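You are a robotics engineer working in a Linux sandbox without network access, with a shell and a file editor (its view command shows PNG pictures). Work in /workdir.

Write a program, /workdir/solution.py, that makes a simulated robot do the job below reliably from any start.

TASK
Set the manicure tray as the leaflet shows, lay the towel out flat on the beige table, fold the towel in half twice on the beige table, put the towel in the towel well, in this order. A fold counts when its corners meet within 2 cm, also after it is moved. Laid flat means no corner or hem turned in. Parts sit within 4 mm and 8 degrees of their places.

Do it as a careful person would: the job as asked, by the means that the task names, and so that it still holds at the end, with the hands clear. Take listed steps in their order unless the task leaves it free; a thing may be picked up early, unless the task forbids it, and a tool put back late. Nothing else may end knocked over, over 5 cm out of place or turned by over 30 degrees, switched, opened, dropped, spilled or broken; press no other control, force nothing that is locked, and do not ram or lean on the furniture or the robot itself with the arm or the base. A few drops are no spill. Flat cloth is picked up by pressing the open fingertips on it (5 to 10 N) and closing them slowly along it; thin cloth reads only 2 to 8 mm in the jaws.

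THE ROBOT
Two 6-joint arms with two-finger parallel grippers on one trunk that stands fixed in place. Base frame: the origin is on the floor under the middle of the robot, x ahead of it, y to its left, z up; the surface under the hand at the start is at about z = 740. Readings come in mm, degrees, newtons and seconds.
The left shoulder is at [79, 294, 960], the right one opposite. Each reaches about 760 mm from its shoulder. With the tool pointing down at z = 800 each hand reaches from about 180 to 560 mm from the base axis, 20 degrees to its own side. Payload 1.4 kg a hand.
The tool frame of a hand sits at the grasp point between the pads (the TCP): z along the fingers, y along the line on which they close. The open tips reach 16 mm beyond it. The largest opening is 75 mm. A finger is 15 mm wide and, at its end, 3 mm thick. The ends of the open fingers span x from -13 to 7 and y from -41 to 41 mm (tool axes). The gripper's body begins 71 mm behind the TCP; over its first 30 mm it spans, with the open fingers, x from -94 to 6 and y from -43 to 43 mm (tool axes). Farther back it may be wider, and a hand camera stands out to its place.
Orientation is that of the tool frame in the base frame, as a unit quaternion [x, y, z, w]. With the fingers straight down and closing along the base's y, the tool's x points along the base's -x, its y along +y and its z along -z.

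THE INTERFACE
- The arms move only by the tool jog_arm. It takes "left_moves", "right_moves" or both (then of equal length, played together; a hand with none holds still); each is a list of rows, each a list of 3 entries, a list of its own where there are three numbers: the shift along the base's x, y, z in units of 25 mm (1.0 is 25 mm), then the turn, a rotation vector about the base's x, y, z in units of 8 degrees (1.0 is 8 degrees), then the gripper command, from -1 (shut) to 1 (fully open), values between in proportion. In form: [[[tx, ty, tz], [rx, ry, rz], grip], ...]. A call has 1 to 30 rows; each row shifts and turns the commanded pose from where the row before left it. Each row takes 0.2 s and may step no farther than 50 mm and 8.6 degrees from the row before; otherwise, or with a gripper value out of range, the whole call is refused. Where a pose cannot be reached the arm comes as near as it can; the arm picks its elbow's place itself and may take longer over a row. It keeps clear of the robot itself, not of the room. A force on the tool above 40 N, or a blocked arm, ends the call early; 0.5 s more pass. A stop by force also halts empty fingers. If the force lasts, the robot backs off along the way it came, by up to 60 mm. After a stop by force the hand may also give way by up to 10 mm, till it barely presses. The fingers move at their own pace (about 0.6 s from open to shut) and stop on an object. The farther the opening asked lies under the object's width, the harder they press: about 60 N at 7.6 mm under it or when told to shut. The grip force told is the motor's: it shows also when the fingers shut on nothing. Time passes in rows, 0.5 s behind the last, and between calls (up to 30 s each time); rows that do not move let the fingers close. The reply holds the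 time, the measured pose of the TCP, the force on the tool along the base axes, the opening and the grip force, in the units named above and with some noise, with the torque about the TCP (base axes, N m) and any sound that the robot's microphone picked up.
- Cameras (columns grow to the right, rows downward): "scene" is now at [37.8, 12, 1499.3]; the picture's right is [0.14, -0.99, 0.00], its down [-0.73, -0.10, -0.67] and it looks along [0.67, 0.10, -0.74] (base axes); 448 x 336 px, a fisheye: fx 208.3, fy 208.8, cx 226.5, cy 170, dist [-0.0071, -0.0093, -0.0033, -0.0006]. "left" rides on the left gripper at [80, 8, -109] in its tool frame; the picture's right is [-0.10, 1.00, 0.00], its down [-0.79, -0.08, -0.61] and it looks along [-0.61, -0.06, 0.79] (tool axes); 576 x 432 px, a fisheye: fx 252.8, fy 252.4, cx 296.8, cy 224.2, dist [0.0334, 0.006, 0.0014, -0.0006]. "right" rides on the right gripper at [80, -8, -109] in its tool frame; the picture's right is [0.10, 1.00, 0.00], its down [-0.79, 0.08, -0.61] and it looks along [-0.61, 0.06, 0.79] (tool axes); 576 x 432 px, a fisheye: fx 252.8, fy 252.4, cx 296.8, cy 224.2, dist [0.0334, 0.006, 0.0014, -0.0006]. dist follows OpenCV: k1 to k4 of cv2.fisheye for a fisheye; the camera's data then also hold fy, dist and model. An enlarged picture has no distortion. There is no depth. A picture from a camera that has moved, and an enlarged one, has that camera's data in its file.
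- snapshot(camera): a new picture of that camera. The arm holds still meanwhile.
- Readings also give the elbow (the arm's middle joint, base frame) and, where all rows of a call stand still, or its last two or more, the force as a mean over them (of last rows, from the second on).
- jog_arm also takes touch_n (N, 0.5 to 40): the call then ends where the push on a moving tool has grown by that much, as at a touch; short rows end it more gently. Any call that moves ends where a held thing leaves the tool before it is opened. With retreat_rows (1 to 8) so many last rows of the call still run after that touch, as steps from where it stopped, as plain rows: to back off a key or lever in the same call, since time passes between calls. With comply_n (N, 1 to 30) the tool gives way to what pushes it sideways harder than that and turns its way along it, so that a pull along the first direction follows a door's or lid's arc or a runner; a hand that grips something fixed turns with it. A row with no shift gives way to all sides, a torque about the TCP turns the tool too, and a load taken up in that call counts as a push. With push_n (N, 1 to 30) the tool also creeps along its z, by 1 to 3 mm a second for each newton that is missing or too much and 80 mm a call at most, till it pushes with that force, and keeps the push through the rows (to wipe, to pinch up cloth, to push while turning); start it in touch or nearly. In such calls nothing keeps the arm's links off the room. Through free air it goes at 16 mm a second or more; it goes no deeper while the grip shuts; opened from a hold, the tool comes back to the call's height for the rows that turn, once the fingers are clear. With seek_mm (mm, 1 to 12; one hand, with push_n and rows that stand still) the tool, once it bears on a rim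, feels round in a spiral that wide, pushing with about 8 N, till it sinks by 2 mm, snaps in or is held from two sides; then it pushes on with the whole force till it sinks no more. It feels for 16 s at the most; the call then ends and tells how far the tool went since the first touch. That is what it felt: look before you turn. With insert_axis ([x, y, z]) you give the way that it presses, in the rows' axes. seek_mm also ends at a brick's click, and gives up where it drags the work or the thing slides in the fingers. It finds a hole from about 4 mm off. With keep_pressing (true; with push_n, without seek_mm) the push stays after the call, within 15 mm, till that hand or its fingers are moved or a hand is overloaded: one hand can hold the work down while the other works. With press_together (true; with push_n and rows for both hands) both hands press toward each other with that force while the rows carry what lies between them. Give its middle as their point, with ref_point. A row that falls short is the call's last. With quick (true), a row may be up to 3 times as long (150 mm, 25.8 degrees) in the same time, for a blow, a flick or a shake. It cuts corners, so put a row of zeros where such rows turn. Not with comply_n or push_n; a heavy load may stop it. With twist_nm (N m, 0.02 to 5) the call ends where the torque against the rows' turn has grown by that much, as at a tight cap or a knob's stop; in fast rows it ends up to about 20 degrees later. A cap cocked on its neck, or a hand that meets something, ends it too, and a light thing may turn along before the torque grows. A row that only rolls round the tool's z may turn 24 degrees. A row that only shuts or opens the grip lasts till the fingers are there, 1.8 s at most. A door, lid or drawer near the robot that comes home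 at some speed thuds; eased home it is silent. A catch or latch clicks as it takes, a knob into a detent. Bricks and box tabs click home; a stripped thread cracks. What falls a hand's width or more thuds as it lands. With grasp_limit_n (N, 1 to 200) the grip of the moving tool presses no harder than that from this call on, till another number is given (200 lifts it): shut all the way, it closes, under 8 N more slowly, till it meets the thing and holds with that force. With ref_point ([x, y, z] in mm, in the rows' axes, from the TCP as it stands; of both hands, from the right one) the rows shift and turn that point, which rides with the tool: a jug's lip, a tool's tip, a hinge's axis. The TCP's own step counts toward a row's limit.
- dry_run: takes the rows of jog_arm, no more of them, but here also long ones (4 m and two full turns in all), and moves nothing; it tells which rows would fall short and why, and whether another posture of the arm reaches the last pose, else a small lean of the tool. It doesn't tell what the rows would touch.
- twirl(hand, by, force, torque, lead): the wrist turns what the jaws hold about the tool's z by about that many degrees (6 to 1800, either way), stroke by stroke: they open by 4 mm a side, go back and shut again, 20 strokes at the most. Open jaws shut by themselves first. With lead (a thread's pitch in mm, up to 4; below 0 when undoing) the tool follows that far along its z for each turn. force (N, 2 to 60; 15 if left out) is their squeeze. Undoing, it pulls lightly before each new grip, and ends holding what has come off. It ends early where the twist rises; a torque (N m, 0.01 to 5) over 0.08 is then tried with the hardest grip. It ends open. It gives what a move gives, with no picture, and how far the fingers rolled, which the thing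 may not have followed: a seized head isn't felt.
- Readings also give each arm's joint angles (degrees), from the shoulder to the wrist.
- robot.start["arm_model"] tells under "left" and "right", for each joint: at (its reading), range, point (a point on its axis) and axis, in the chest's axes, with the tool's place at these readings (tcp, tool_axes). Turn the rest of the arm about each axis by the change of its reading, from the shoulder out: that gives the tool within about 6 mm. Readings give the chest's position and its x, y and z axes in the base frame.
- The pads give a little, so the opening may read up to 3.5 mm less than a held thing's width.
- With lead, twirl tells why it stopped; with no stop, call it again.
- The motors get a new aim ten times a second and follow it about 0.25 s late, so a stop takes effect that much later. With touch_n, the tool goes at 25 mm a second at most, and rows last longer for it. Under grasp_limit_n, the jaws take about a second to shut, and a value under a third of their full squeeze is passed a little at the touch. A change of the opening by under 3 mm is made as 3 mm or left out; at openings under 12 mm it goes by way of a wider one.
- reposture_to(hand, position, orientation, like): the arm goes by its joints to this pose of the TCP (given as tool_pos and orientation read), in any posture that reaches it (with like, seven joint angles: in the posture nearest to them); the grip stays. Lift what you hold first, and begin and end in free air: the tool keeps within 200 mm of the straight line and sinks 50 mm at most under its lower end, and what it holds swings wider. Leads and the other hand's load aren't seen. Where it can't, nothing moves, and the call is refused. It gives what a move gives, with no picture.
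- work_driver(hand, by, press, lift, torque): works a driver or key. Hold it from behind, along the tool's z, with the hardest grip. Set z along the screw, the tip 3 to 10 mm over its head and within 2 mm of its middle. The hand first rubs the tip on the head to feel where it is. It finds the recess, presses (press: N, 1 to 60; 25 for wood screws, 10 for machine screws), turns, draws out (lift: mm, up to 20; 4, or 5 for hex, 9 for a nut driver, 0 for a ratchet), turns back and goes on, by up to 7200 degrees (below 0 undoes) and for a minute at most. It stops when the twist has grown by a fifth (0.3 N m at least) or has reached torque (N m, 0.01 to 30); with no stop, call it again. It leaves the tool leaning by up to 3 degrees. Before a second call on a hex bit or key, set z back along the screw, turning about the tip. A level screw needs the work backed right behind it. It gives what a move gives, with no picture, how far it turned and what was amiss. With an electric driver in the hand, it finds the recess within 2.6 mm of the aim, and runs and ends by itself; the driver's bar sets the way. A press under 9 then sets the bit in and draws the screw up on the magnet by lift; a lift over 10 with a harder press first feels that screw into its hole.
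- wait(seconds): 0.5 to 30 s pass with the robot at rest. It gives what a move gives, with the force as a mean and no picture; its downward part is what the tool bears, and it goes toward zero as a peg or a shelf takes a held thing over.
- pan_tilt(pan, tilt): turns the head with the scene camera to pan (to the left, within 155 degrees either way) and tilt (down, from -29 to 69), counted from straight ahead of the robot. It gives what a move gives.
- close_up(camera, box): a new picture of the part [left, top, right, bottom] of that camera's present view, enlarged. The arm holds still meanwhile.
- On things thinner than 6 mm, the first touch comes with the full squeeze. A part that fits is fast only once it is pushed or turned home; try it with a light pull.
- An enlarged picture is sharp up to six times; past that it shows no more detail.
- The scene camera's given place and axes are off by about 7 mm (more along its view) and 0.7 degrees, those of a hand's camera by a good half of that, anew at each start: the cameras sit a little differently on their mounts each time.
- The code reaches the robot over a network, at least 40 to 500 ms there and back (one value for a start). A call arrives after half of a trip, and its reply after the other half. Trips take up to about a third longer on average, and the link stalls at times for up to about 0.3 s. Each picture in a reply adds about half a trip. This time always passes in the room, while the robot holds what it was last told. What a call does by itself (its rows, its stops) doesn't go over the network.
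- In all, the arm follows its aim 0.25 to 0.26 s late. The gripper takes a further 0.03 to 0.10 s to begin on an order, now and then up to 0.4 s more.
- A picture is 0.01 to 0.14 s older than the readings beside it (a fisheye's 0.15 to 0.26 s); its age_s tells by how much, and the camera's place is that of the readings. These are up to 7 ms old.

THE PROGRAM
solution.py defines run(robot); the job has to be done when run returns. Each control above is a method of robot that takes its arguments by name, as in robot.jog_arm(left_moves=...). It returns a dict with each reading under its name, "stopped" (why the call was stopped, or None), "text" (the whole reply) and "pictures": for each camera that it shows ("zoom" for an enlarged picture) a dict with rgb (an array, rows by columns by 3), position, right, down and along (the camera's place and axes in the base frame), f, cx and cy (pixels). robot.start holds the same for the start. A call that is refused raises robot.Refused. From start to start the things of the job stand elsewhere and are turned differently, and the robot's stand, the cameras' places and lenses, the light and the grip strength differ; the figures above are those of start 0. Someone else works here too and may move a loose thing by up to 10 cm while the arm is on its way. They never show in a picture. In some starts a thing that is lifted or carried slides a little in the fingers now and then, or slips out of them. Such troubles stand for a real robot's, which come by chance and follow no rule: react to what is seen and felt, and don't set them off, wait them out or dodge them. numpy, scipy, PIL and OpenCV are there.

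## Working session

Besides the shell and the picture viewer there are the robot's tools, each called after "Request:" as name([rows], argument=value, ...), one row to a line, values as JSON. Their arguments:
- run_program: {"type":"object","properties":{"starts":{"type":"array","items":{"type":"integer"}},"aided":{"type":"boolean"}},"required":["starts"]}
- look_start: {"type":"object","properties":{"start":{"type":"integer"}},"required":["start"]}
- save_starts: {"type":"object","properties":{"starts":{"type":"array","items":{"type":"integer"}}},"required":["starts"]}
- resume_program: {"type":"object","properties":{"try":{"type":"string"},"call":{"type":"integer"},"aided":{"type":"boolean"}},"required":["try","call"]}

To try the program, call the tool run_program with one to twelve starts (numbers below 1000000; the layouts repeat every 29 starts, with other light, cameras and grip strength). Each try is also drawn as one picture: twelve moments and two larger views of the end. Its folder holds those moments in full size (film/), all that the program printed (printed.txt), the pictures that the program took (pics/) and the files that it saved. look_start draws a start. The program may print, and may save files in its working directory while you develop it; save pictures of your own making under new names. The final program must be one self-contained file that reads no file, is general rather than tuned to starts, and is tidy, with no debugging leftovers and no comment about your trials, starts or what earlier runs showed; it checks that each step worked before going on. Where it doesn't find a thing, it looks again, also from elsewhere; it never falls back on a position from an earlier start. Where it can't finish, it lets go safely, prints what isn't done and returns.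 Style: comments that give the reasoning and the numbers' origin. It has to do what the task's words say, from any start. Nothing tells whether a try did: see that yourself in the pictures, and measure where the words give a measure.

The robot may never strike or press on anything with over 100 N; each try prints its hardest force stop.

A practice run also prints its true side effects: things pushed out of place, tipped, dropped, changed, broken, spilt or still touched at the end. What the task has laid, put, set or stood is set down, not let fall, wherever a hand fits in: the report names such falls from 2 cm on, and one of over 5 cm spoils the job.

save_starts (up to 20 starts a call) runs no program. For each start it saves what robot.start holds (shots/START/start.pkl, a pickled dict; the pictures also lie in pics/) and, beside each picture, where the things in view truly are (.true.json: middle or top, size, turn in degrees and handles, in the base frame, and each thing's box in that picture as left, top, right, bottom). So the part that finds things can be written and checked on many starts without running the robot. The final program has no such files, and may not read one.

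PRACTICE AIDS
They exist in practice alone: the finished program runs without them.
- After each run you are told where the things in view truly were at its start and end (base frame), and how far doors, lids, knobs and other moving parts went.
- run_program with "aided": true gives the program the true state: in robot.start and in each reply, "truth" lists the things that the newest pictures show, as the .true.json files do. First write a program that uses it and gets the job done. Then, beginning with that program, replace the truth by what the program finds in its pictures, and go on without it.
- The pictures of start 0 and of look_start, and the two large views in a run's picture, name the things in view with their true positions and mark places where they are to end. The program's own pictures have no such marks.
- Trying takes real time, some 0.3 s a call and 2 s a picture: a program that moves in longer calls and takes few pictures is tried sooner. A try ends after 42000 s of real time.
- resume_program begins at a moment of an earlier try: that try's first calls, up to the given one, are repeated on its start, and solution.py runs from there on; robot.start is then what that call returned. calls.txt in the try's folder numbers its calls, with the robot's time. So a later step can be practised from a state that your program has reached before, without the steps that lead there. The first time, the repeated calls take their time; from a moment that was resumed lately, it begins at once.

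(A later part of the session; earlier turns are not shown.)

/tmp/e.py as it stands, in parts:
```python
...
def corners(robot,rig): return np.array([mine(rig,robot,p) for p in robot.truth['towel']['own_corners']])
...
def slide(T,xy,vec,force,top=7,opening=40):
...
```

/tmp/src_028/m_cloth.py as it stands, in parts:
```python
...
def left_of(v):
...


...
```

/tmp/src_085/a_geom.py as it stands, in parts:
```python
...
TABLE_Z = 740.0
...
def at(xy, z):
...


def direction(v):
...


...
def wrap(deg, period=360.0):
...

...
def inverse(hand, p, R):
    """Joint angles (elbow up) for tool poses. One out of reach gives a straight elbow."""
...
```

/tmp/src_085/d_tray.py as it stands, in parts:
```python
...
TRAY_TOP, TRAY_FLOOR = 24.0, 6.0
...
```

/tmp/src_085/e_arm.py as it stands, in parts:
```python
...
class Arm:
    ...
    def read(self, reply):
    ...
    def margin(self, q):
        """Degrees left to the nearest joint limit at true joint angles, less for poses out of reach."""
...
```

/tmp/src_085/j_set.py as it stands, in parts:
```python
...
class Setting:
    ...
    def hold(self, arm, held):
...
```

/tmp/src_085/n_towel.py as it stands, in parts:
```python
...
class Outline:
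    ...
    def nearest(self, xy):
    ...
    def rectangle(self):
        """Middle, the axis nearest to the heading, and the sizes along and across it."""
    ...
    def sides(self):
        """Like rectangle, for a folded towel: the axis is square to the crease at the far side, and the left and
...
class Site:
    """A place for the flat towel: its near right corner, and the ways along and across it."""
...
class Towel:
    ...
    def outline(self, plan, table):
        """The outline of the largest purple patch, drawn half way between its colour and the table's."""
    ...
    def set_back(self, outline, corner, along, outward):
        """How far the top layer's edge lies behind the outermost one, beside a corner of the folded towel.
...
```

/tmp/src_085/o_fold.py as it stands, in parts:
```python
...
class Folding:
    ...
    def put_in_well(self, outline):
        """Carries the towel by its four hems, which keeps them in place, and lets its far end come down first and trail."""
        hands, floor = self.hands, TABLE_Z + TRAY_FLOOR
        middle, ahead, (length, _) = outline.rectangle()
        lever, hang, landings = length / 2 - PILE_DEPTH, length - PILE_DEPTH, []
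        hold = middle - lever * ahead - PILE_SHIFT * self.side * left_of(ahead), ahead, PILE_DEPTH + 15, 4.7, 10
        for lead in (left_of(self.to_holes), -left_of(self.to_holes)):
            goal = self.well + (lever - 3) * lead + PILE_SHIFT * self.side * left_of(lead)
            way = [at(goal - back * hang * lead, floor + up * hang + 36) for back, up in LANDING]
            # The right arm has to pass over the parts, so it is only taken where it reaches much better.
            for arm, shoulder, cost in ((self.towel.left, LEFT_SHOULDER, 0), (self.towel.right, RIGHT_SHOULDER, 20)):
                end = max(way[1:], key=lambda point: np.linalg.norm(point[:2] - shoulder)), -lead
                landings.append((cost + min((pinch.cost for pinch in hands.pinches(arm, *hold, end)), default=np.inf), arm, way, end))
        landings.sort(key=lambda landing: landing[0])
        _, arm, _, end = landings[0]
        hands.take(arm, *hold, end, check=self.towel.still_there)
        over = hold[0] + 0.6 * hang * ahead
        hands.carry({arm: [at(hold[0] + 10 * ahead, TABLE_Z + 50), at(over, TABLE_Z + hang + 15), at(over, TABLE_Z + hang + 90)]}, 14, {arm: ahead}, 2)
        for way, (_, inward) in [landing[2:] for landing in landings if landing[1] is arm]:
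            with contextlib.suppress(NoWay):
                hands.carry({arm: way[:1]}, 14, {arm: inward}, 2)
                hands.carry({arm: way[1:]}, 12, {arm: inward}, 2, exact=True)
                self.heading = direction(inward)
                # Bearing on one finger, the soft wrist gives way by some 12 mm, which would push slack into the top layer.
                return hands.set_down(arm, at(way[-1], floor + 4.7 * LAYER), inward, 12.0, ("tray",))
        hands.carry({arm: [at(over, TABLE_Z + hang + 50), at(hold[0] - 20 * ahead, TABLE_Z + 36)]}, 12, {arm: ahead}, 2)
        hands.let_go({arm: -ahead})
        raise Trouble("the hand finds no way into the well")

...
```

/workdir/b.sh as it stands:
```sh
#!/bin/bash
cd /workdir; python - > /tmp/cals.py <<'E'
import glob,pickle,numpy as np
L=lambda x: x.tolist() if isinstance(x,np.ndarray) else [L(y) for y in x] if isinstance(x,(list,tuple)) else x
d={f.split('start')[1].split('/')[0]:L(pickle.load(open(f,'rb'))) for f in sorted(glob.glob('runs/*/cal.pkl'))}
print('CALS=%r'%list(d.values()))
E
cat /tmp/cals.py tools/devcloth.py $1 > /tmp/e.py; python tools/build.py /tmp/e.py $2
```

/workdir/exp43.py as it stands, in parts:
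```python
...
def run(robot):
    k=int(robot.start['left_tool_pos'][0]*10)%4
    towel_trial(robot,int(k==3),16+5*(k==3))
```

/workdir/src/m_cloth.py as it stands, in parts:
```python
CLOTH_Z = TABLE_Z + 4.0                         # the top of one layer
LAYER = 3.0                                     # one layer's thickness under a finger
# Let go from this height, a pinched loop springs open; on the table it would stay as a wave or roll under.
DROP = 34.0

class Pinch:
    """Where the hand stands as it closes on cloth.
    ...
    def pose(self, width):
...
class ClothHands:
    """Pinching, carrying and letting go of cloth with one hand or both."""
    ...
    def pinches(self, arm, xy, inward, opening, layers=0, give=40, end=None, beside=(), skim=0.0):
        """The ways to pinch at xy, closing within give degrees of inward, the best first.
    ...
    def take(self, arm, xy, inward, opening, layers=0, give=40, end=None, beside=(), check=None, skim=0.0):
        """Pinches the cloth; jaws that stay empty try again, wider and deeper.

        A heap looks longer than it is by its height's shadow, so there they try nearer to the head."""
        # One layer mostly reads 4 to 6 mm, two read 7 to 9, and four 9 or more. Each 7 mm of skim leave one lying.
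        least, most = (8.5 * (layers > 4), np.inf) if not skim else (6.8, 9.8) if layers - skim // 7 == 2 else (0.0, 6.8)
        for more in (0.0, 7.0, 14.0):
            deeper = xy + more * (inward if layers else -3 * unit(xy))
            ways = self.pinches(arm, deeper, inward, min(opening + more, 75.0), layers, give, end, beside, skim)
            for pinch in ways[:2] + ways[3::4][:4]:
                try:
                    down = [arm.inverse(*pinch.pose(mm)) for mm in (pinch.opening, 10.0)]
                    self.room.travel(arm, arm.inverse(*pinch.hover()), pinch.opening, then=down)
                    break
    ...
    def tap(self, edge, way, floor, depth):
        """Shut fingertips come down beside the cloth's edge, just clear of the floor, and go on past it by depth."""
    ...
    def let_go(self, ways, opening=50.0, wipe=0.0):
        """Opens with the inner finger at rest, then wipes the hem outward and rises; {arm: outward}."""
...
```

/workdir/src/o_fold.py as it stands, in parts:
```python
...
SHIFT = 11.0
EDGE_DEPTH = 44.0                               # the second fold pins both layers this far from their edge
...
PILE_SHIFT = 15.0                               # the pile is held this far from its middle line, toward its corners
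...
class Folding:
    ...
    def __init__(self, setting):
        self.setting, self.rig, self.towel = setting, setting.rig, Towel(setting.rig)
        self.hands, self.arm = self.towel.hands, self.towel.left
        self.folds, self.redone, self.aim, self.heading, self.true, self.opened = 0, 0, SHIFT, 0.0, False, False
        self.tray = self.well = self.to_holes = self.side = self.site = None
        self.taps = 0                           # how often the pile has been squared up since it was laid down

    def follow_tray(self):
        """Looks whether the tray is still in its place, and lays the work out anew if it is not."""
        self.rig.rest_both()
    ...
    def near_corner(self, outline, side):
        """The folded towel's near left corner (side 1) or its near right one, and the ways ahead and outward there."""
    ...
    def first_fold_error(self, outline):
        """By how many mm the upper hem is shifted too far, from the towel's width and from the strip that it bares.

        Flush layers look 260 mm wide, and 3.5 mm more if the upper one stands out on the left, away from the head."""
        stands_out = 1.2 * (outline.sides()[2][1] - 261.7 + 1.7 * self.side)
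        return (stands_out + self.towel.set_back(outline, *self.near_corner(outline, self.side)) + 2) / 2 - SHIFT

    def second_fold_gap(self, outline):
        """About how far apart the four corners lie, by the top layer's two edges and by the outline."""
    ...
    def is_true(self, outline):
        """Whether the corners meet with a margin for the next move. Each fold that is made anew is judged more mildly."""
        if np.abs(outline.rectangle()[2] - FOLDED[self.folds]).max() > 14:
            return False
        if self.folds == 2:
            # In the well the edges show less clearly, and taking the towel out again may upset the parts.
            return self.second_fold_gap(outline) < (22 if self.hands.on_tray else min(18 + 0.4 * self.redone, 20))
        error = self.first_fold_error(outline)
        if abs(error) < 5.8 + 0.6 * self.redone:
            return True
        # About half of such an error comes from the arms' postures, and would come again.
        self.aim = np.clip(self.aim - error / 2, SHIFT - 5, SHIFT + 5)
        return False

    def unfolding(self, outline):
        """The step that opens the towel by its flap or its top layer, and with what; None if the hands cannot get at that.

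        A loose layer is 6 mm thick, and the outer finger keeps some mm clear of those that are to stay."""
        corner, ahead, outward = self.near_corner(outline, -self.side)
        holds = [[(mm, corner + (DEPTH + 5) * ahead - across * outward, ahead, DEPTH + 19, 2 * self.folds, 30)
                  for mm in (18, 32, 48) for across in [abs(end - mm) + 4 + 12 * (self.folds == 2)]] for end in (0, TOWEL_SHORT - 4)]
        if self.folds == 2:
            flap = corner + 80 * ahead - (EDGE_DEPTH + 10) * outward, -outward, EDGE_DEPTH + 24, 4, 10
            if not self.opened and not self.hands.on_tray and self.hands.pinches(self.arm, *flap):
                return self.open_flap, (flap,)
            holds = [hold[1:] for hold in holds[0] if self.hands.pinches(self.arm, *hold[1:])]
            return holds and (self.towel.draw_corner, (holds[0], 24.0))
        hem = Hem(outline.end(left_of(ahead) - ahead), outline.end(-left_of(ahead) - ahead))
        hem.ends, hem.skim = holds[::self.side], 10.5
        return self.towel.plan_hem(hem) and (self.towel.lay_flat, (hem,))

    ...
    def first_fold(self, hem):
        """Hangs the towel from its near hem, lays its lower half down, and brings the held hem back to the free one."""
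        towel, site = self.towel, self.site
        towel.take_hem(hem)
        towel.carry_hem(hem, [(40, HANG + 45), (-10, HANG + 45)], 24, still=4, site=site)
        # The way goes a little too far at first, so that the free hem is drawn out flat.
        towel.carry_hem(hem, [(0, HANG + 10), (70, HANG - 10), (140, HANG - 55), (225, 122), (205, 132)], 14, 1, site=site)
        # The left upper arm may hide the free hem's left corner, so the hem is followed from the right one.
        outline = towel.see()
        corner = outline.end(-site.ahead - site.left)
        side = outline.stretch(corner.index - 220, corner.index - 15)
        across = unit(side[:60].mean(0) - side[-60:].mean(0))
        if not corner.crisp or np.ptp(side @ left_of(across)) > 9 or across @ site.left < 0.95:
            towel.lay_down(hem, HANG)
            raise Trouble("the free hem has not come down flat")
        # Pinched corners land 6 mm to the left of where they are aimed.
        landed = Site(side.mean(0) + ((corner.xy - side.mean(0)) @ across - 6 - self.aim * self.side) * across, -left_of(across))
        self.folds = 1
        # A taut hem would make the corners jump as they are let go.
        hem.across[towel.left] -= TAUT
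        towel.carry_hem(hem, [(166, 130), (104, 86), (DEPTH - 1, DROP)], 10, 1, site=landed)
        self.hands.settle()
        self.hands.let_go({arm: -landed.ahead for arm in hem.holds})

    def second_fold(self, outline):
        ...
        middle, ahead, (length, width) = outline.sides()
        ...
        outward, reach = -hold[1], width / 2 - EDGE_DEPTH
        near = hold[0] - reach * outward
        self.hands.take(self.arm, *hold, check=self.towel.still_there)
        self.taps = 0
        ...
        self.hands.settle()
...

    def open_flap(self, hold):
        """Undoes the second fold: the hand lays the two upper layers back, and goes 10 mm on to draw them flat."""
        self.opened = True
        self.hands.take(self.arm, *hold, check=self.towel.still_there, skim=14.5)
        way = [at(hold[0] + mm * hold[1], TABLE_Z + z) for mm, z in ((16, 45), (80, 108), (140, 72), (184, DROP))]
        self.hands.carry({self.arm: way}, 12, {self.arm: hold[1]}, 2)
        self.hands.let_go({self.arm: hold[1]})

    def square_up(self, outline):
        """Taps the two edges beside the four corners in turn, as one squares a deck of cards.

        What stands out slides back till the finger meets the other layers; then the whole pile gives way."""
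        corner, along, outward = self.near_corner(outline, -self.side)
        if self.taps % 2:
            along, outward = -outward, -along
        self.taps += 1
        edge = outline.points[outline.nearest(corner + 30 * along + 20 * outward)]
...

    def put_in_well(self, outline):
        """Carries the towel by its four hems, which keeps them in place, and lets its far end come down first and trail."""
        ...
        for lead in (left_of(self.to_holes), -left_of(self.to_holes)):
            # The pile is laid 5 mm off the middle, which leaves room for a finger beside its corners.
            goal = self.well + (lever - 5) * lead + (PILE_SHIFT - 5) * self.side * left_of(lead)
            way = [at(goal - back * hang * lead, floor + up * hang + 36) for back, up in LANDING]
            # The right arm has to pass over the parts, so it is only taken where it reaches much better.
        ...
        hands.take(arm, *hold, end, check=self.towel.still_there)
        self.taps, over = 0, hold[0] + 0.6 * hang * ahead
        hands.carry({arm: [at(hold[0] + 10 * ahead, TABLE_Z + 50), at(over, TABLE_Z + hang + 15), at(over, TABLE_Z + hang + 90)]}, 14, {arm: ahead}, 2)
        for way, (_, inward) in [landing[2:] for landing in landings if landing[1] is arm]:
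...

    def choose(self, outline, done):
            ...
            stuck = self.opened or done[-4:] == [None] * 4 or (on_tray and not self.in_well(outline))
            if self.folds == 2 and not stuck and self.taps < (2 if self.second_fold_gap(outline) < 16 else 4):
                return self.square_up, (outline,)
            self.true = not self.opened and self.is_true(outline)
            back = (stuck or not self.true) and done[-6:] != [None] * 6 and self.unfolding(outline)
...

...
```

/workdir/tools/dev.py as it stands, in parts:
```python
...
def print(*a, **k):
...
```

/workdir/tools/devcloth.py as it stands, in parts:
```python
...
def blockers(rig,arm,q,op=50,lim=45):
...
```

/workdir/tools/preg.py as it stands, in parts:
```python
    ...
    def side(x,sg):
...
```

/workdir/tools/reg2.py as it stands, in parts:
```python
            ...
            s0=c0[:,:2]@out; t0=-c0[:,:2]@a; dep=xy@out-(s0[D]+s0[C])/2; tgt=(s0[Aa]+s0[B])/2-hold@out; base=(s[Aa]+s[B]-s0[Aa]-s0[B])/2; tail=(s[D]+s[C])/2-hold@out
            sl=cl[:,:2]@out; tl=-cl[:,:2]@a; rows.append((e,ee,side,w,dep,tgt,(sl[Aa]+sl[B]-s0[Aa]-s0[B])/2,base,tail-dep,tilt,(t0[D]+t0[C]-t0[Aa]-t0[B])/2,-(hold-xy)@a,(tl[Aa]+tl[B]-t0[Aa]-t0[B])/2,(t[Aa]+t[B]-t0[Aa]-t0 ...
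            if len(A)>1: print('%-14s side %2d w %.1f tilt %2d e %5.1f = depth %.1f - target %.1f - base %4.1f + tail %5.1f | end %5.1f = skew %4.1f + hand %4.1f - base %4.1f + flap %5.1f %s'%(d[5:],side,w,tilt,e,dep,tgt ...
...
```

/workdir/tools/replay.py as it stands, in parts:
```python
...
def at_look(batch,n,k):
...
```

```bash
cd /workdir && python - <<'E'
s=open('tools/reg2.py').read()
s=s.replace("sl=cl[:,:2]@out;","u,v=((o.points-m)@np.c_[-a,-out]).T; hs=np.median(u[(u>40)&(v>85)&(v<118)])-np.median(u[(u>40)&(v<-85)&(v>-118)]); sl=cl[:,:2]@out;")
s=s.replace("(cl[D,2]+cl[C,2])/2))","(cl[D,2]+cl[C,2])/2,hs,W,W/2-(hold-m)@out,m[1],*(s[[Aa,D,C]]-s[B]),*(t[[Aa,D,C]]-t[B])))")
open('tools/reg2.py','w').write(s)
E
python tools/reg2.py 80; cat > /tmp/rg.py <<'E'
import numpy as np
from scipy.spatial.distance import pdist
np.set_printoptions(precision=2,suppress=True,linewidth=160)
R=np.load('/tmp/reg2.npy'); R=R[R[:,16]!=82]
N='e ee side w dep tgt b0 base tail tilt skew hand eb0 eb sl tl batch zl hs W mt y'.split(); D={n:R[:,k] for k,n in enumerate(N)}
def reg(y,*xs):
    X=np.c_[tuple([np.ones(len(R))]+[eval(x,{},D) for x in xs])]; c=np.linalg.lstsq(X,D[y],rcond=None)[0]; print(y,xs,c,'res %.1f'%((D[y]-X@c).std()*(len(R)/(len(R)-X.shape[1]))**.5))
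reg('skew','hs'); reg('skew','hs','side'); reg('ee','hs','side'); reg('ee','hs','side','w'); reg('ee','hs','side','w','hand'); reg('e','mt','side'); reg('e','mt','side','w'); reg('e','mt','side','w','W'); reg('e','mt','side','w','hs');reg('e','mt','side','w','tilt')
for b in (80,83,86):
  for s in (-1,1): k=(D['batch']==b)&(D['side']==s); print(b,s,k.sum(),{n:round(float(D[n][k].mean()),1) for n in ('e','ee','mt','w','hs','W')})
def gaps(de,dee): return np.array([pdist(np.r_[[[0,0]],np.c_[r[22:25]+[0,a,a],r[25:28]+[0,b,b]]]).max() for r,a,b in zip(R,de+0*D['e'],dee+0*D['e'])])
print(np.sort(gaps(0,0)).round())
for off in (0,-1.5,-3):
  for k in (0,3,5): g=gaps(off-k*(7.8-D['w']),k/2*(7.8-D['w'])); print(off,k,np.sort(g)[-8:].round(1),g.mean().round(1))
E
python /tmp/rg.py
```

```text
skew ('hs',) [3.66 0.78] res 2.3
skew ('hs', 'side') [4.11 0.71 0.78] res 2.3
ee ('hs', 'side') [-3.34  1.16  0.52] res 4.5
ee ('hs', 'side', 'w') [-23.4    1.09   0.95   2.63] res 4.3
ee ('hs', 'side', 'w', 'hand') [-23.24   1.04   0.98   2.63   0.19] res 4.4
e ('mt', 'side') [44.62 -0.76 -2.56] res 5.1
e ('mt', 'side', 'w') [45.39 -0.03 -1.08 -5.44] res 4.1
e ('mt', 'side', 'w', 'W') [86.49  0.04 -1.16 -5.56 -0.16] res 4.2
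e ('mt', 'side', 'w', 'hs') [46.22 -0.04 -1.01 -5.36 -0.27] res 4.1
e ('mt', 'side', 'w', 'tilt') [36.56  0.06 -0.69 -4.99  0.13] res 4.0
80 -1 7 {'e': 1.8, 'ee': -1.0, 'mt': 59.5, 'w': 7.8, 'hs': 2.0, 'W': 271.5}
80 1 3 {'e': 0.6, 'ee': -1.5, 'mt': 54.7, 'w': 7.7, 'hs': 3.7, 'W': 266.8}
83 -1 6 {'e': -1.1, 'ee': 1.0, 'mt': 59.1, 'w': 8.1, 'hs': 2.4, 'W': 269.9}
83 1 3 {'e': -0.9, 'ee': 1.9, 'mt': 53.8, 'w': 7.8, 'hs': 3.3, 'W': 268.7}
86 -1 11 {'e': 4.1, 'ee': -2.4, 'mt': 58.7, 'w': 7.7, 'hs': 2.6, 'W': 271.1}
86 1 6 {'e': 3.7, 'ee': 1.4, 'mt': 51.3, 'w': 7.4, 'hs': 2.7, 'W': 267.7}
[ 9. 10. 11. 11. 11. 12. 12. 12. 12. 13. 13. 13. 13. 14. 14. 15. 15. 15. 15. 16. 16. 16. 17. 17. 17. 18. 18. 19. 19. 19. 20. 20. 20. 21. 22. 26.]
0 0 [19.1 19.3 19.6 20.  20.1 21.1 22.2 26.2] 15.6
0 3 [18.5 18.7 18.9 19.6 19.7 20.  20.8 22.2] 15.3
0 5 [17.6 18.1 19.5 19.5 19.6 20.3 20.4 22.2] 15.2
-1.5 0 [17.9 18.  18.5 18.6 19.6 19.6 20.7 25.1] 15.4
-1.5 3 [17.5 17.9 18.  18.2 18.6 19.6 19.9 20.7] 15.0
-1.5 5 [17.8 17.9 18.  18.2 19.1 19.1 19.6 20.7] 15.0
-3 0 [17.3 17.6 18.  18.1 18.9 19.2 19.6 24.1] 15.4
-3 3 [16.7 17.3 18.  18.1 18.9 19.  19.2 19.6] 15.1
-3 5 [17.7 17.9 18.  18.  18.5 18.9 19.2 19.6] 15.0
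```

```bash
cd /workdir && cp -r src /tmp/src_086 && cat /tmp/ed.py && python - <<'E'
exec(open('/tmp/ed.py').read())
f='o_fold'
import os
def S(a,b,f='src/o_fold.py'):
    s=open(f).read(); assert s.count(a)==1,(a,s.count(a)); open(f,'w').write(s.replace(a,b))
S('''        self.taps = 0                           # how often the pile has been squared up since it was laid down
''','''        self.flaps = 0                          # how often the second fold has been made on this first one
''')
S('''        Flush layers look 260 mm wide, and 3.5 mm more if the upper one stands out on the left, away from the head."""
        stands_out = 1.2 * (outline.sides()[2][1] - 261.7 + 1.7 * self.side)
        return (stands_out + self.towel.set_back(outline, *self.near_corner(outline, self.side)) + 2) / 2 - SHIFT
''','''        Flush layers look 258.5 mm wide, and 6 mm more if the upper one stands out on the left, away from the head."""
        stands_out = 1.2 * (outline.sides()[2][1] - 261.5 + 3 * self.side)
        return (stands_out + self.towel.set_back(outline, *self.near_corner(outline, self.side)) + 2) / 2 - SHIFT
''')
S("min(18 + 0.4 * self.redone, 20))","min(18.5 + 0.3 * self.redone, 20))")
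S("        if abs(error) < 5.8 + 0.6 * self.redone:","        if abs(error + 1) < 5.5 + 0.5 * self.redone:")
S('''        # Pinched corners land 6 mm to the left of where they are aimed.
        landed = Site(side.mean(0) + ((corner.xy - side.mean(0)) @ across - 6 - self.aim * self.side) * across, -left_of(across))
        self.folds = 1
''','''        # Pinched corners land 4.5 mm to the left of where they are aimed.
        landed = Site(side.mean(0) + ((corner.xy - side.mean(0)) @ across - 4.5 - self.aim * self.side) * across, -left_of(across))
        self.folds, self.flaps = 1, 0
''')
S('''        self.taps = 0
        # The inner layers stand out, and seen from the head, more so on the left; the outer one is aimed short of them.
        short = 11.5 - 3.5 * self.side
''','''        self.flaps += 1
        # The inner layers stand out, and seen from the head, more so on the left; the outer one is aimed short of them.
        # Two layers read 7.8 mm. For each mm less, the flap comes to lie 3.5 mm farther over and half that farther ahead.
        thin = 3.5 * np.clip(7.8 - self.arm.opening, -1.0, 1.7)
        short, near = 13.7 - 3.5 * self.side + thin, hold[0] - reach * outward - thin / 2 * ahead
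''')
S('''        near = hold[0] - reach * outward
''','')
S('''        self.opened = True
        self.hands.take(self.arm, *hold, check=self.towel.still_there, skim=14.5)
''','''        self.opened = True
        self.hands.take(self.arm, *hold, check=self.towel.still_there, skim=14.5)
        both = TWO_LAYERS[0] < self.arm.opening < TWO_LAYERS[1]
''')
S('''        self.hands.let_go({self.arm: hold[1]})
''','''        self.hands.let_go({self.arm: hold[1]})
        # The first fold is undone as well if the inner layer may have stayed behind, or if the second has failed on it twice.
        self.opened = not both or self.flaps > 1
''')
s=open('src/o_fold.py').read(); a=s.index('    def square_up(self'); b=s.index('    def put_in_well')
s=s[:a]+'''    def square_up(self, outline):
        """Taps the pile's open side beside the four corners, as one squares a deck of cards.

        What stands out slides back till the finger meets the other layers. On the bare table the whole pile would slide."""
        corner, ahead, outward = self.near_corner(outline, -self.side)
        self.hands.tap(outline.points[outline.nearest(corner + 30 * ahead + 20 * outward)], -outward, TABLE_Z + TRAY_FLOOR, 17.0)

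'''+s[b:]; open('src/o_fold.py','w').write(s)
S('''            # The pile is laid 5 mm off the middle, which leaves room for a finger beside its corners.
            goal = self.well + (lever - 5) * lead + (PILE_SHIFT - 5) * self.side * left_of(lead)
''','''            # The pile is laid 3 mm off the middle, which leaves room for a finger beside its corners.
            goal = self.well + lever * lead + (PILE_SHIFT - 3) * self.side * left_of(lead)
''')
S("        self.taps, over = 0, hold[0] + 0.6 * hang * ahead\n","        over = hold[0] + 0.6 * hang * ahead\n")
S('''            if self.folds == 2 and not stuck and self.taps < (2 if self.second_fold_gap(outline) < 16 else 4):
                return self.square_up, (outline,)
''','''            if self.folds == 2 and on_tray and not stuck:
                taps = 1 if self.second_fold_gap(outline) < 16 else 3
                if done[-taps:] != [self.square_up] * taps:
                    return self.square_up, (outline,)
''')
S('''            flap = corner + 80 * ahead - (EDGE_DEPTH + 10) * outward, -outward, EDGE_DEPTH + 24, 4, 10
            if not self.opened and not self.hands.on_tray and self.hands.pinches(self.arm, *flap):
                return self.open_flap, (flap,)
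''','''            for give in (10, 30) * (not self.opened and not self.hands.on_tray):
                flap = corner + 80 * ahead - (EDGE_DEPTH + 10) * outward, -outward, EDGE_DEPTH + 24, 4, give
                if self.hands.pinches(self.arm, *flap):
                    return self.open_flap, (flap,)
''')
S("(6.8, 9.8) if layers - skim // 7 == 2 else (0.0, 6.8)","TWO_LAYERS if layers - skim // 7 == 2 else (0.0, TWO_LAYERS[0])",'src/m_cloth.py')
S('''        # One layer mostly reads 4 to 6 mm, two read 7 to 9, and four 9 or more. Each 7 mm of skim leave one lying.
''','''        # Four layers read 9 mm or more. Each 7 mm of skim leave one of them lying.
''','src/m_cloth.py')
S('''LAYER = 3.0                                     # one layer's thickness under a finger
''','''LAYER = 3.0                                     # one layer's thickness under a finger
TWO_LAYERS = 6.8, 9.8                           # what the jaws read on two layers; on one, mostly 4 to 6 mm
''','src/m_cloth.py')
E
diff <(grep -n "goal = self.well" /tmp/src_085/o_fold.py) /dev/null; cat tools/replay.py | head -50; grep -n "def put_down" -A22 src/n_towel.py
```

```text
def sub(f,a,b,n=1):
    s=open(f).read(); assert a in s,(f,a[:60]); open(f,'w').write(s.replace(a,b) if n==0 else s.replace(a,b,n))
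def cut(f,a,b,new):
    s=open(f).read(); i=s.index(a); j=s.index(b,i) if b else len(s); open(f,'w').write(s[:i]+new+s[j:])
1d0
< 168:            goal = self.well + (lever - 3) * lead + PILE_SHIFT * self.side * left_of(lead)
# rig and outline of a recorded look, on an ideal robot
__name__='x'
exec(open('/workdir/tools/plan_test.py').read())
_dev=open('/workdir/tools/dev.py').read(); exec(_dev[:_dev.index('_log = open')])
import glob
def at_look(batch,n,k):
    d=f'/workdir/runs/{batch}_start{n}'; cks=sorted((f for f in glob.glob(d+'/ck_[0-9]*.pkl')),key=lambda f:int(f.split('ck_')[1][:-4]))
    m=M2(n%29); rig=unflat(pickle.load(open(cks[k],'rb'))[1],m,{}); a,b=rig.arms.values(); a.other,b.other=b,a
    for h,a in rig.arms.items(): m.pose[h]=a.command=forward(h,a.to_reading(rig.rest_joints(h))); a.read(m.rep())
    t=pickle.load(open(sorted(glob.glob(d+'/t[0-9][0-9].pkl'))[k],'rb'))
    return m,rig,Outline(t[2]),t[3]
483:    def put_down(self):
484-        """After a mishap: lowers what is still held on to the table, and lets go."""
485-        for arm in list(self.hands.held):
486-            if arm.opening < EMPTY:
487-                self.hands.let_go({arm: np.zeros(2)}, 40.0)
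488-        held = list(self.hands.held)
489-        if held and max(self.hands.holding(arm)[2] for arm in held) > TABLE_Z + 80:
490-            if len(held) == 2:
491-                self.hands.let_go({held.pop(held.index(self.right)): np.zeros(2)}, 40.0)
492-            arm, end = held[0], self.site.at(60, 90 if held[0] is self.left else 30)
493-            self.rig.go_rest("right" if arm is self.left else "left")
494-            height = self.hands.holding(arm)[2] - TABLE_Z
495-            far = end + self.site.ahead * min(height, 200)
496-            self.hands.carry({arm: [at(far, TABLE_Z + max(height, 60)), at(end, TABLE_Z + 20)]}, 20)
497-        if held:
498-            self.hands.let_go({arm: np.zeros(2) for arm in held}, 40.0)
```

```bash
cd /workdir && sed -i 's/goal = self.well + lever \* lead/goal = self.well + (lever - 3) * lead/' src/o_fold.py && cat > /tmp/t.py <<'E'
exec(open('/workdir/tools/replay.py').read())
exec(open('/workdir/tools/devcloth.py').read())
for n,k,side in ((25,4,-1),(25,8,-1),(5,4,1),(5,8,1)):
    m,rig,o,c=at_look('086',n,k); H=ClothHands(rig); mid,a,(L,W)=o.rectangle(); out=-side*left_of(a); corner=mid-L/2*a+W/2*out
    print(n,k,corner,rig.front,rig.side,rig.tray)
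    for arm in rig.arms.values():
      for al in (80,65,95):
        r=[]
        for give in (10,30):
            w=H.pinches(arm,corner+al*a-54*out,-out,68,4,give); r.append(w and (round(w[0].cost),w[0].askew,w[0].pitch))
        print('  ',arm.hand,al,r)
    p=Pinch(corner+80*a-54*out,740,at(-out,0),wrap(direction(out)-90,180),0,68,4,0); A=rig.arms['left']; q=A.inverse(*p.pose(68)); print(A.margin(q),blockers(rig,A,q,68))
E
python /tmp/t.py
```

```text
25 4 [319. 430.] 266.0 472.0 [508.6 -42.2  -1.4]
   left 80 [[], []]
   left 65 [[], []]
   left 95 [[], []]
   right 80 [[], []]
   right 65 [[], []]
   right 95 [[], []]
33.05443293105859 {'wall': (-25, 226), 'sill': (-58, 227)}
25 8 [312.4 403.2] 266.0 472.0 [508.6 -42.2  -1.4]
   left 80 [[], (26, np.int64(-30), np.int64(-20))]
   left 65 [[], (26, np.int64(-30), np.int64(-20))]
   left 95 [[], (43, np.int64(30), np.int64(38))]
   right 80 [[], []]
   right 65 [[], []]
   right 95 [[], []]
35.68404787316376 {'wall': (-3, 226), 'sill': (-42, 227)}
5 4 [374.8 111.5] 202.0 420.0 [414.  -90.3 155.9]
   left 80 [[], []]
   left 65 [[], []]
   left 95 [[], []]
   right 80 [[], []]
   right 65 [[], []]
   right 95 [[], []]
16.154713133013132 {'tray': (-9, 26)}
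5 8 [382.3 102.2] 202.0 420.0 [414.  -90.3 155.9]
   left 80 [[], []]
   left 65 [[], []]
   left 95 [[], []]
   right 80 [[], []]
   right 65 [[], []]
   right 95 [[], []]
12.673267967747652 {'tray': (-9, 22)}
```

```bash
cd /workdir && ./fin.sh && cp solution.py /tmp/cand_087.py && sed -i 's/towel_trial(robot,int(k==3),16+5\*(k==3))/towel_trial(robot,int(k==3),13+3*(k==3))/' exp43.py && ./b.sh exp43.py
```

```text
3212 lines, longest 157 False False
```

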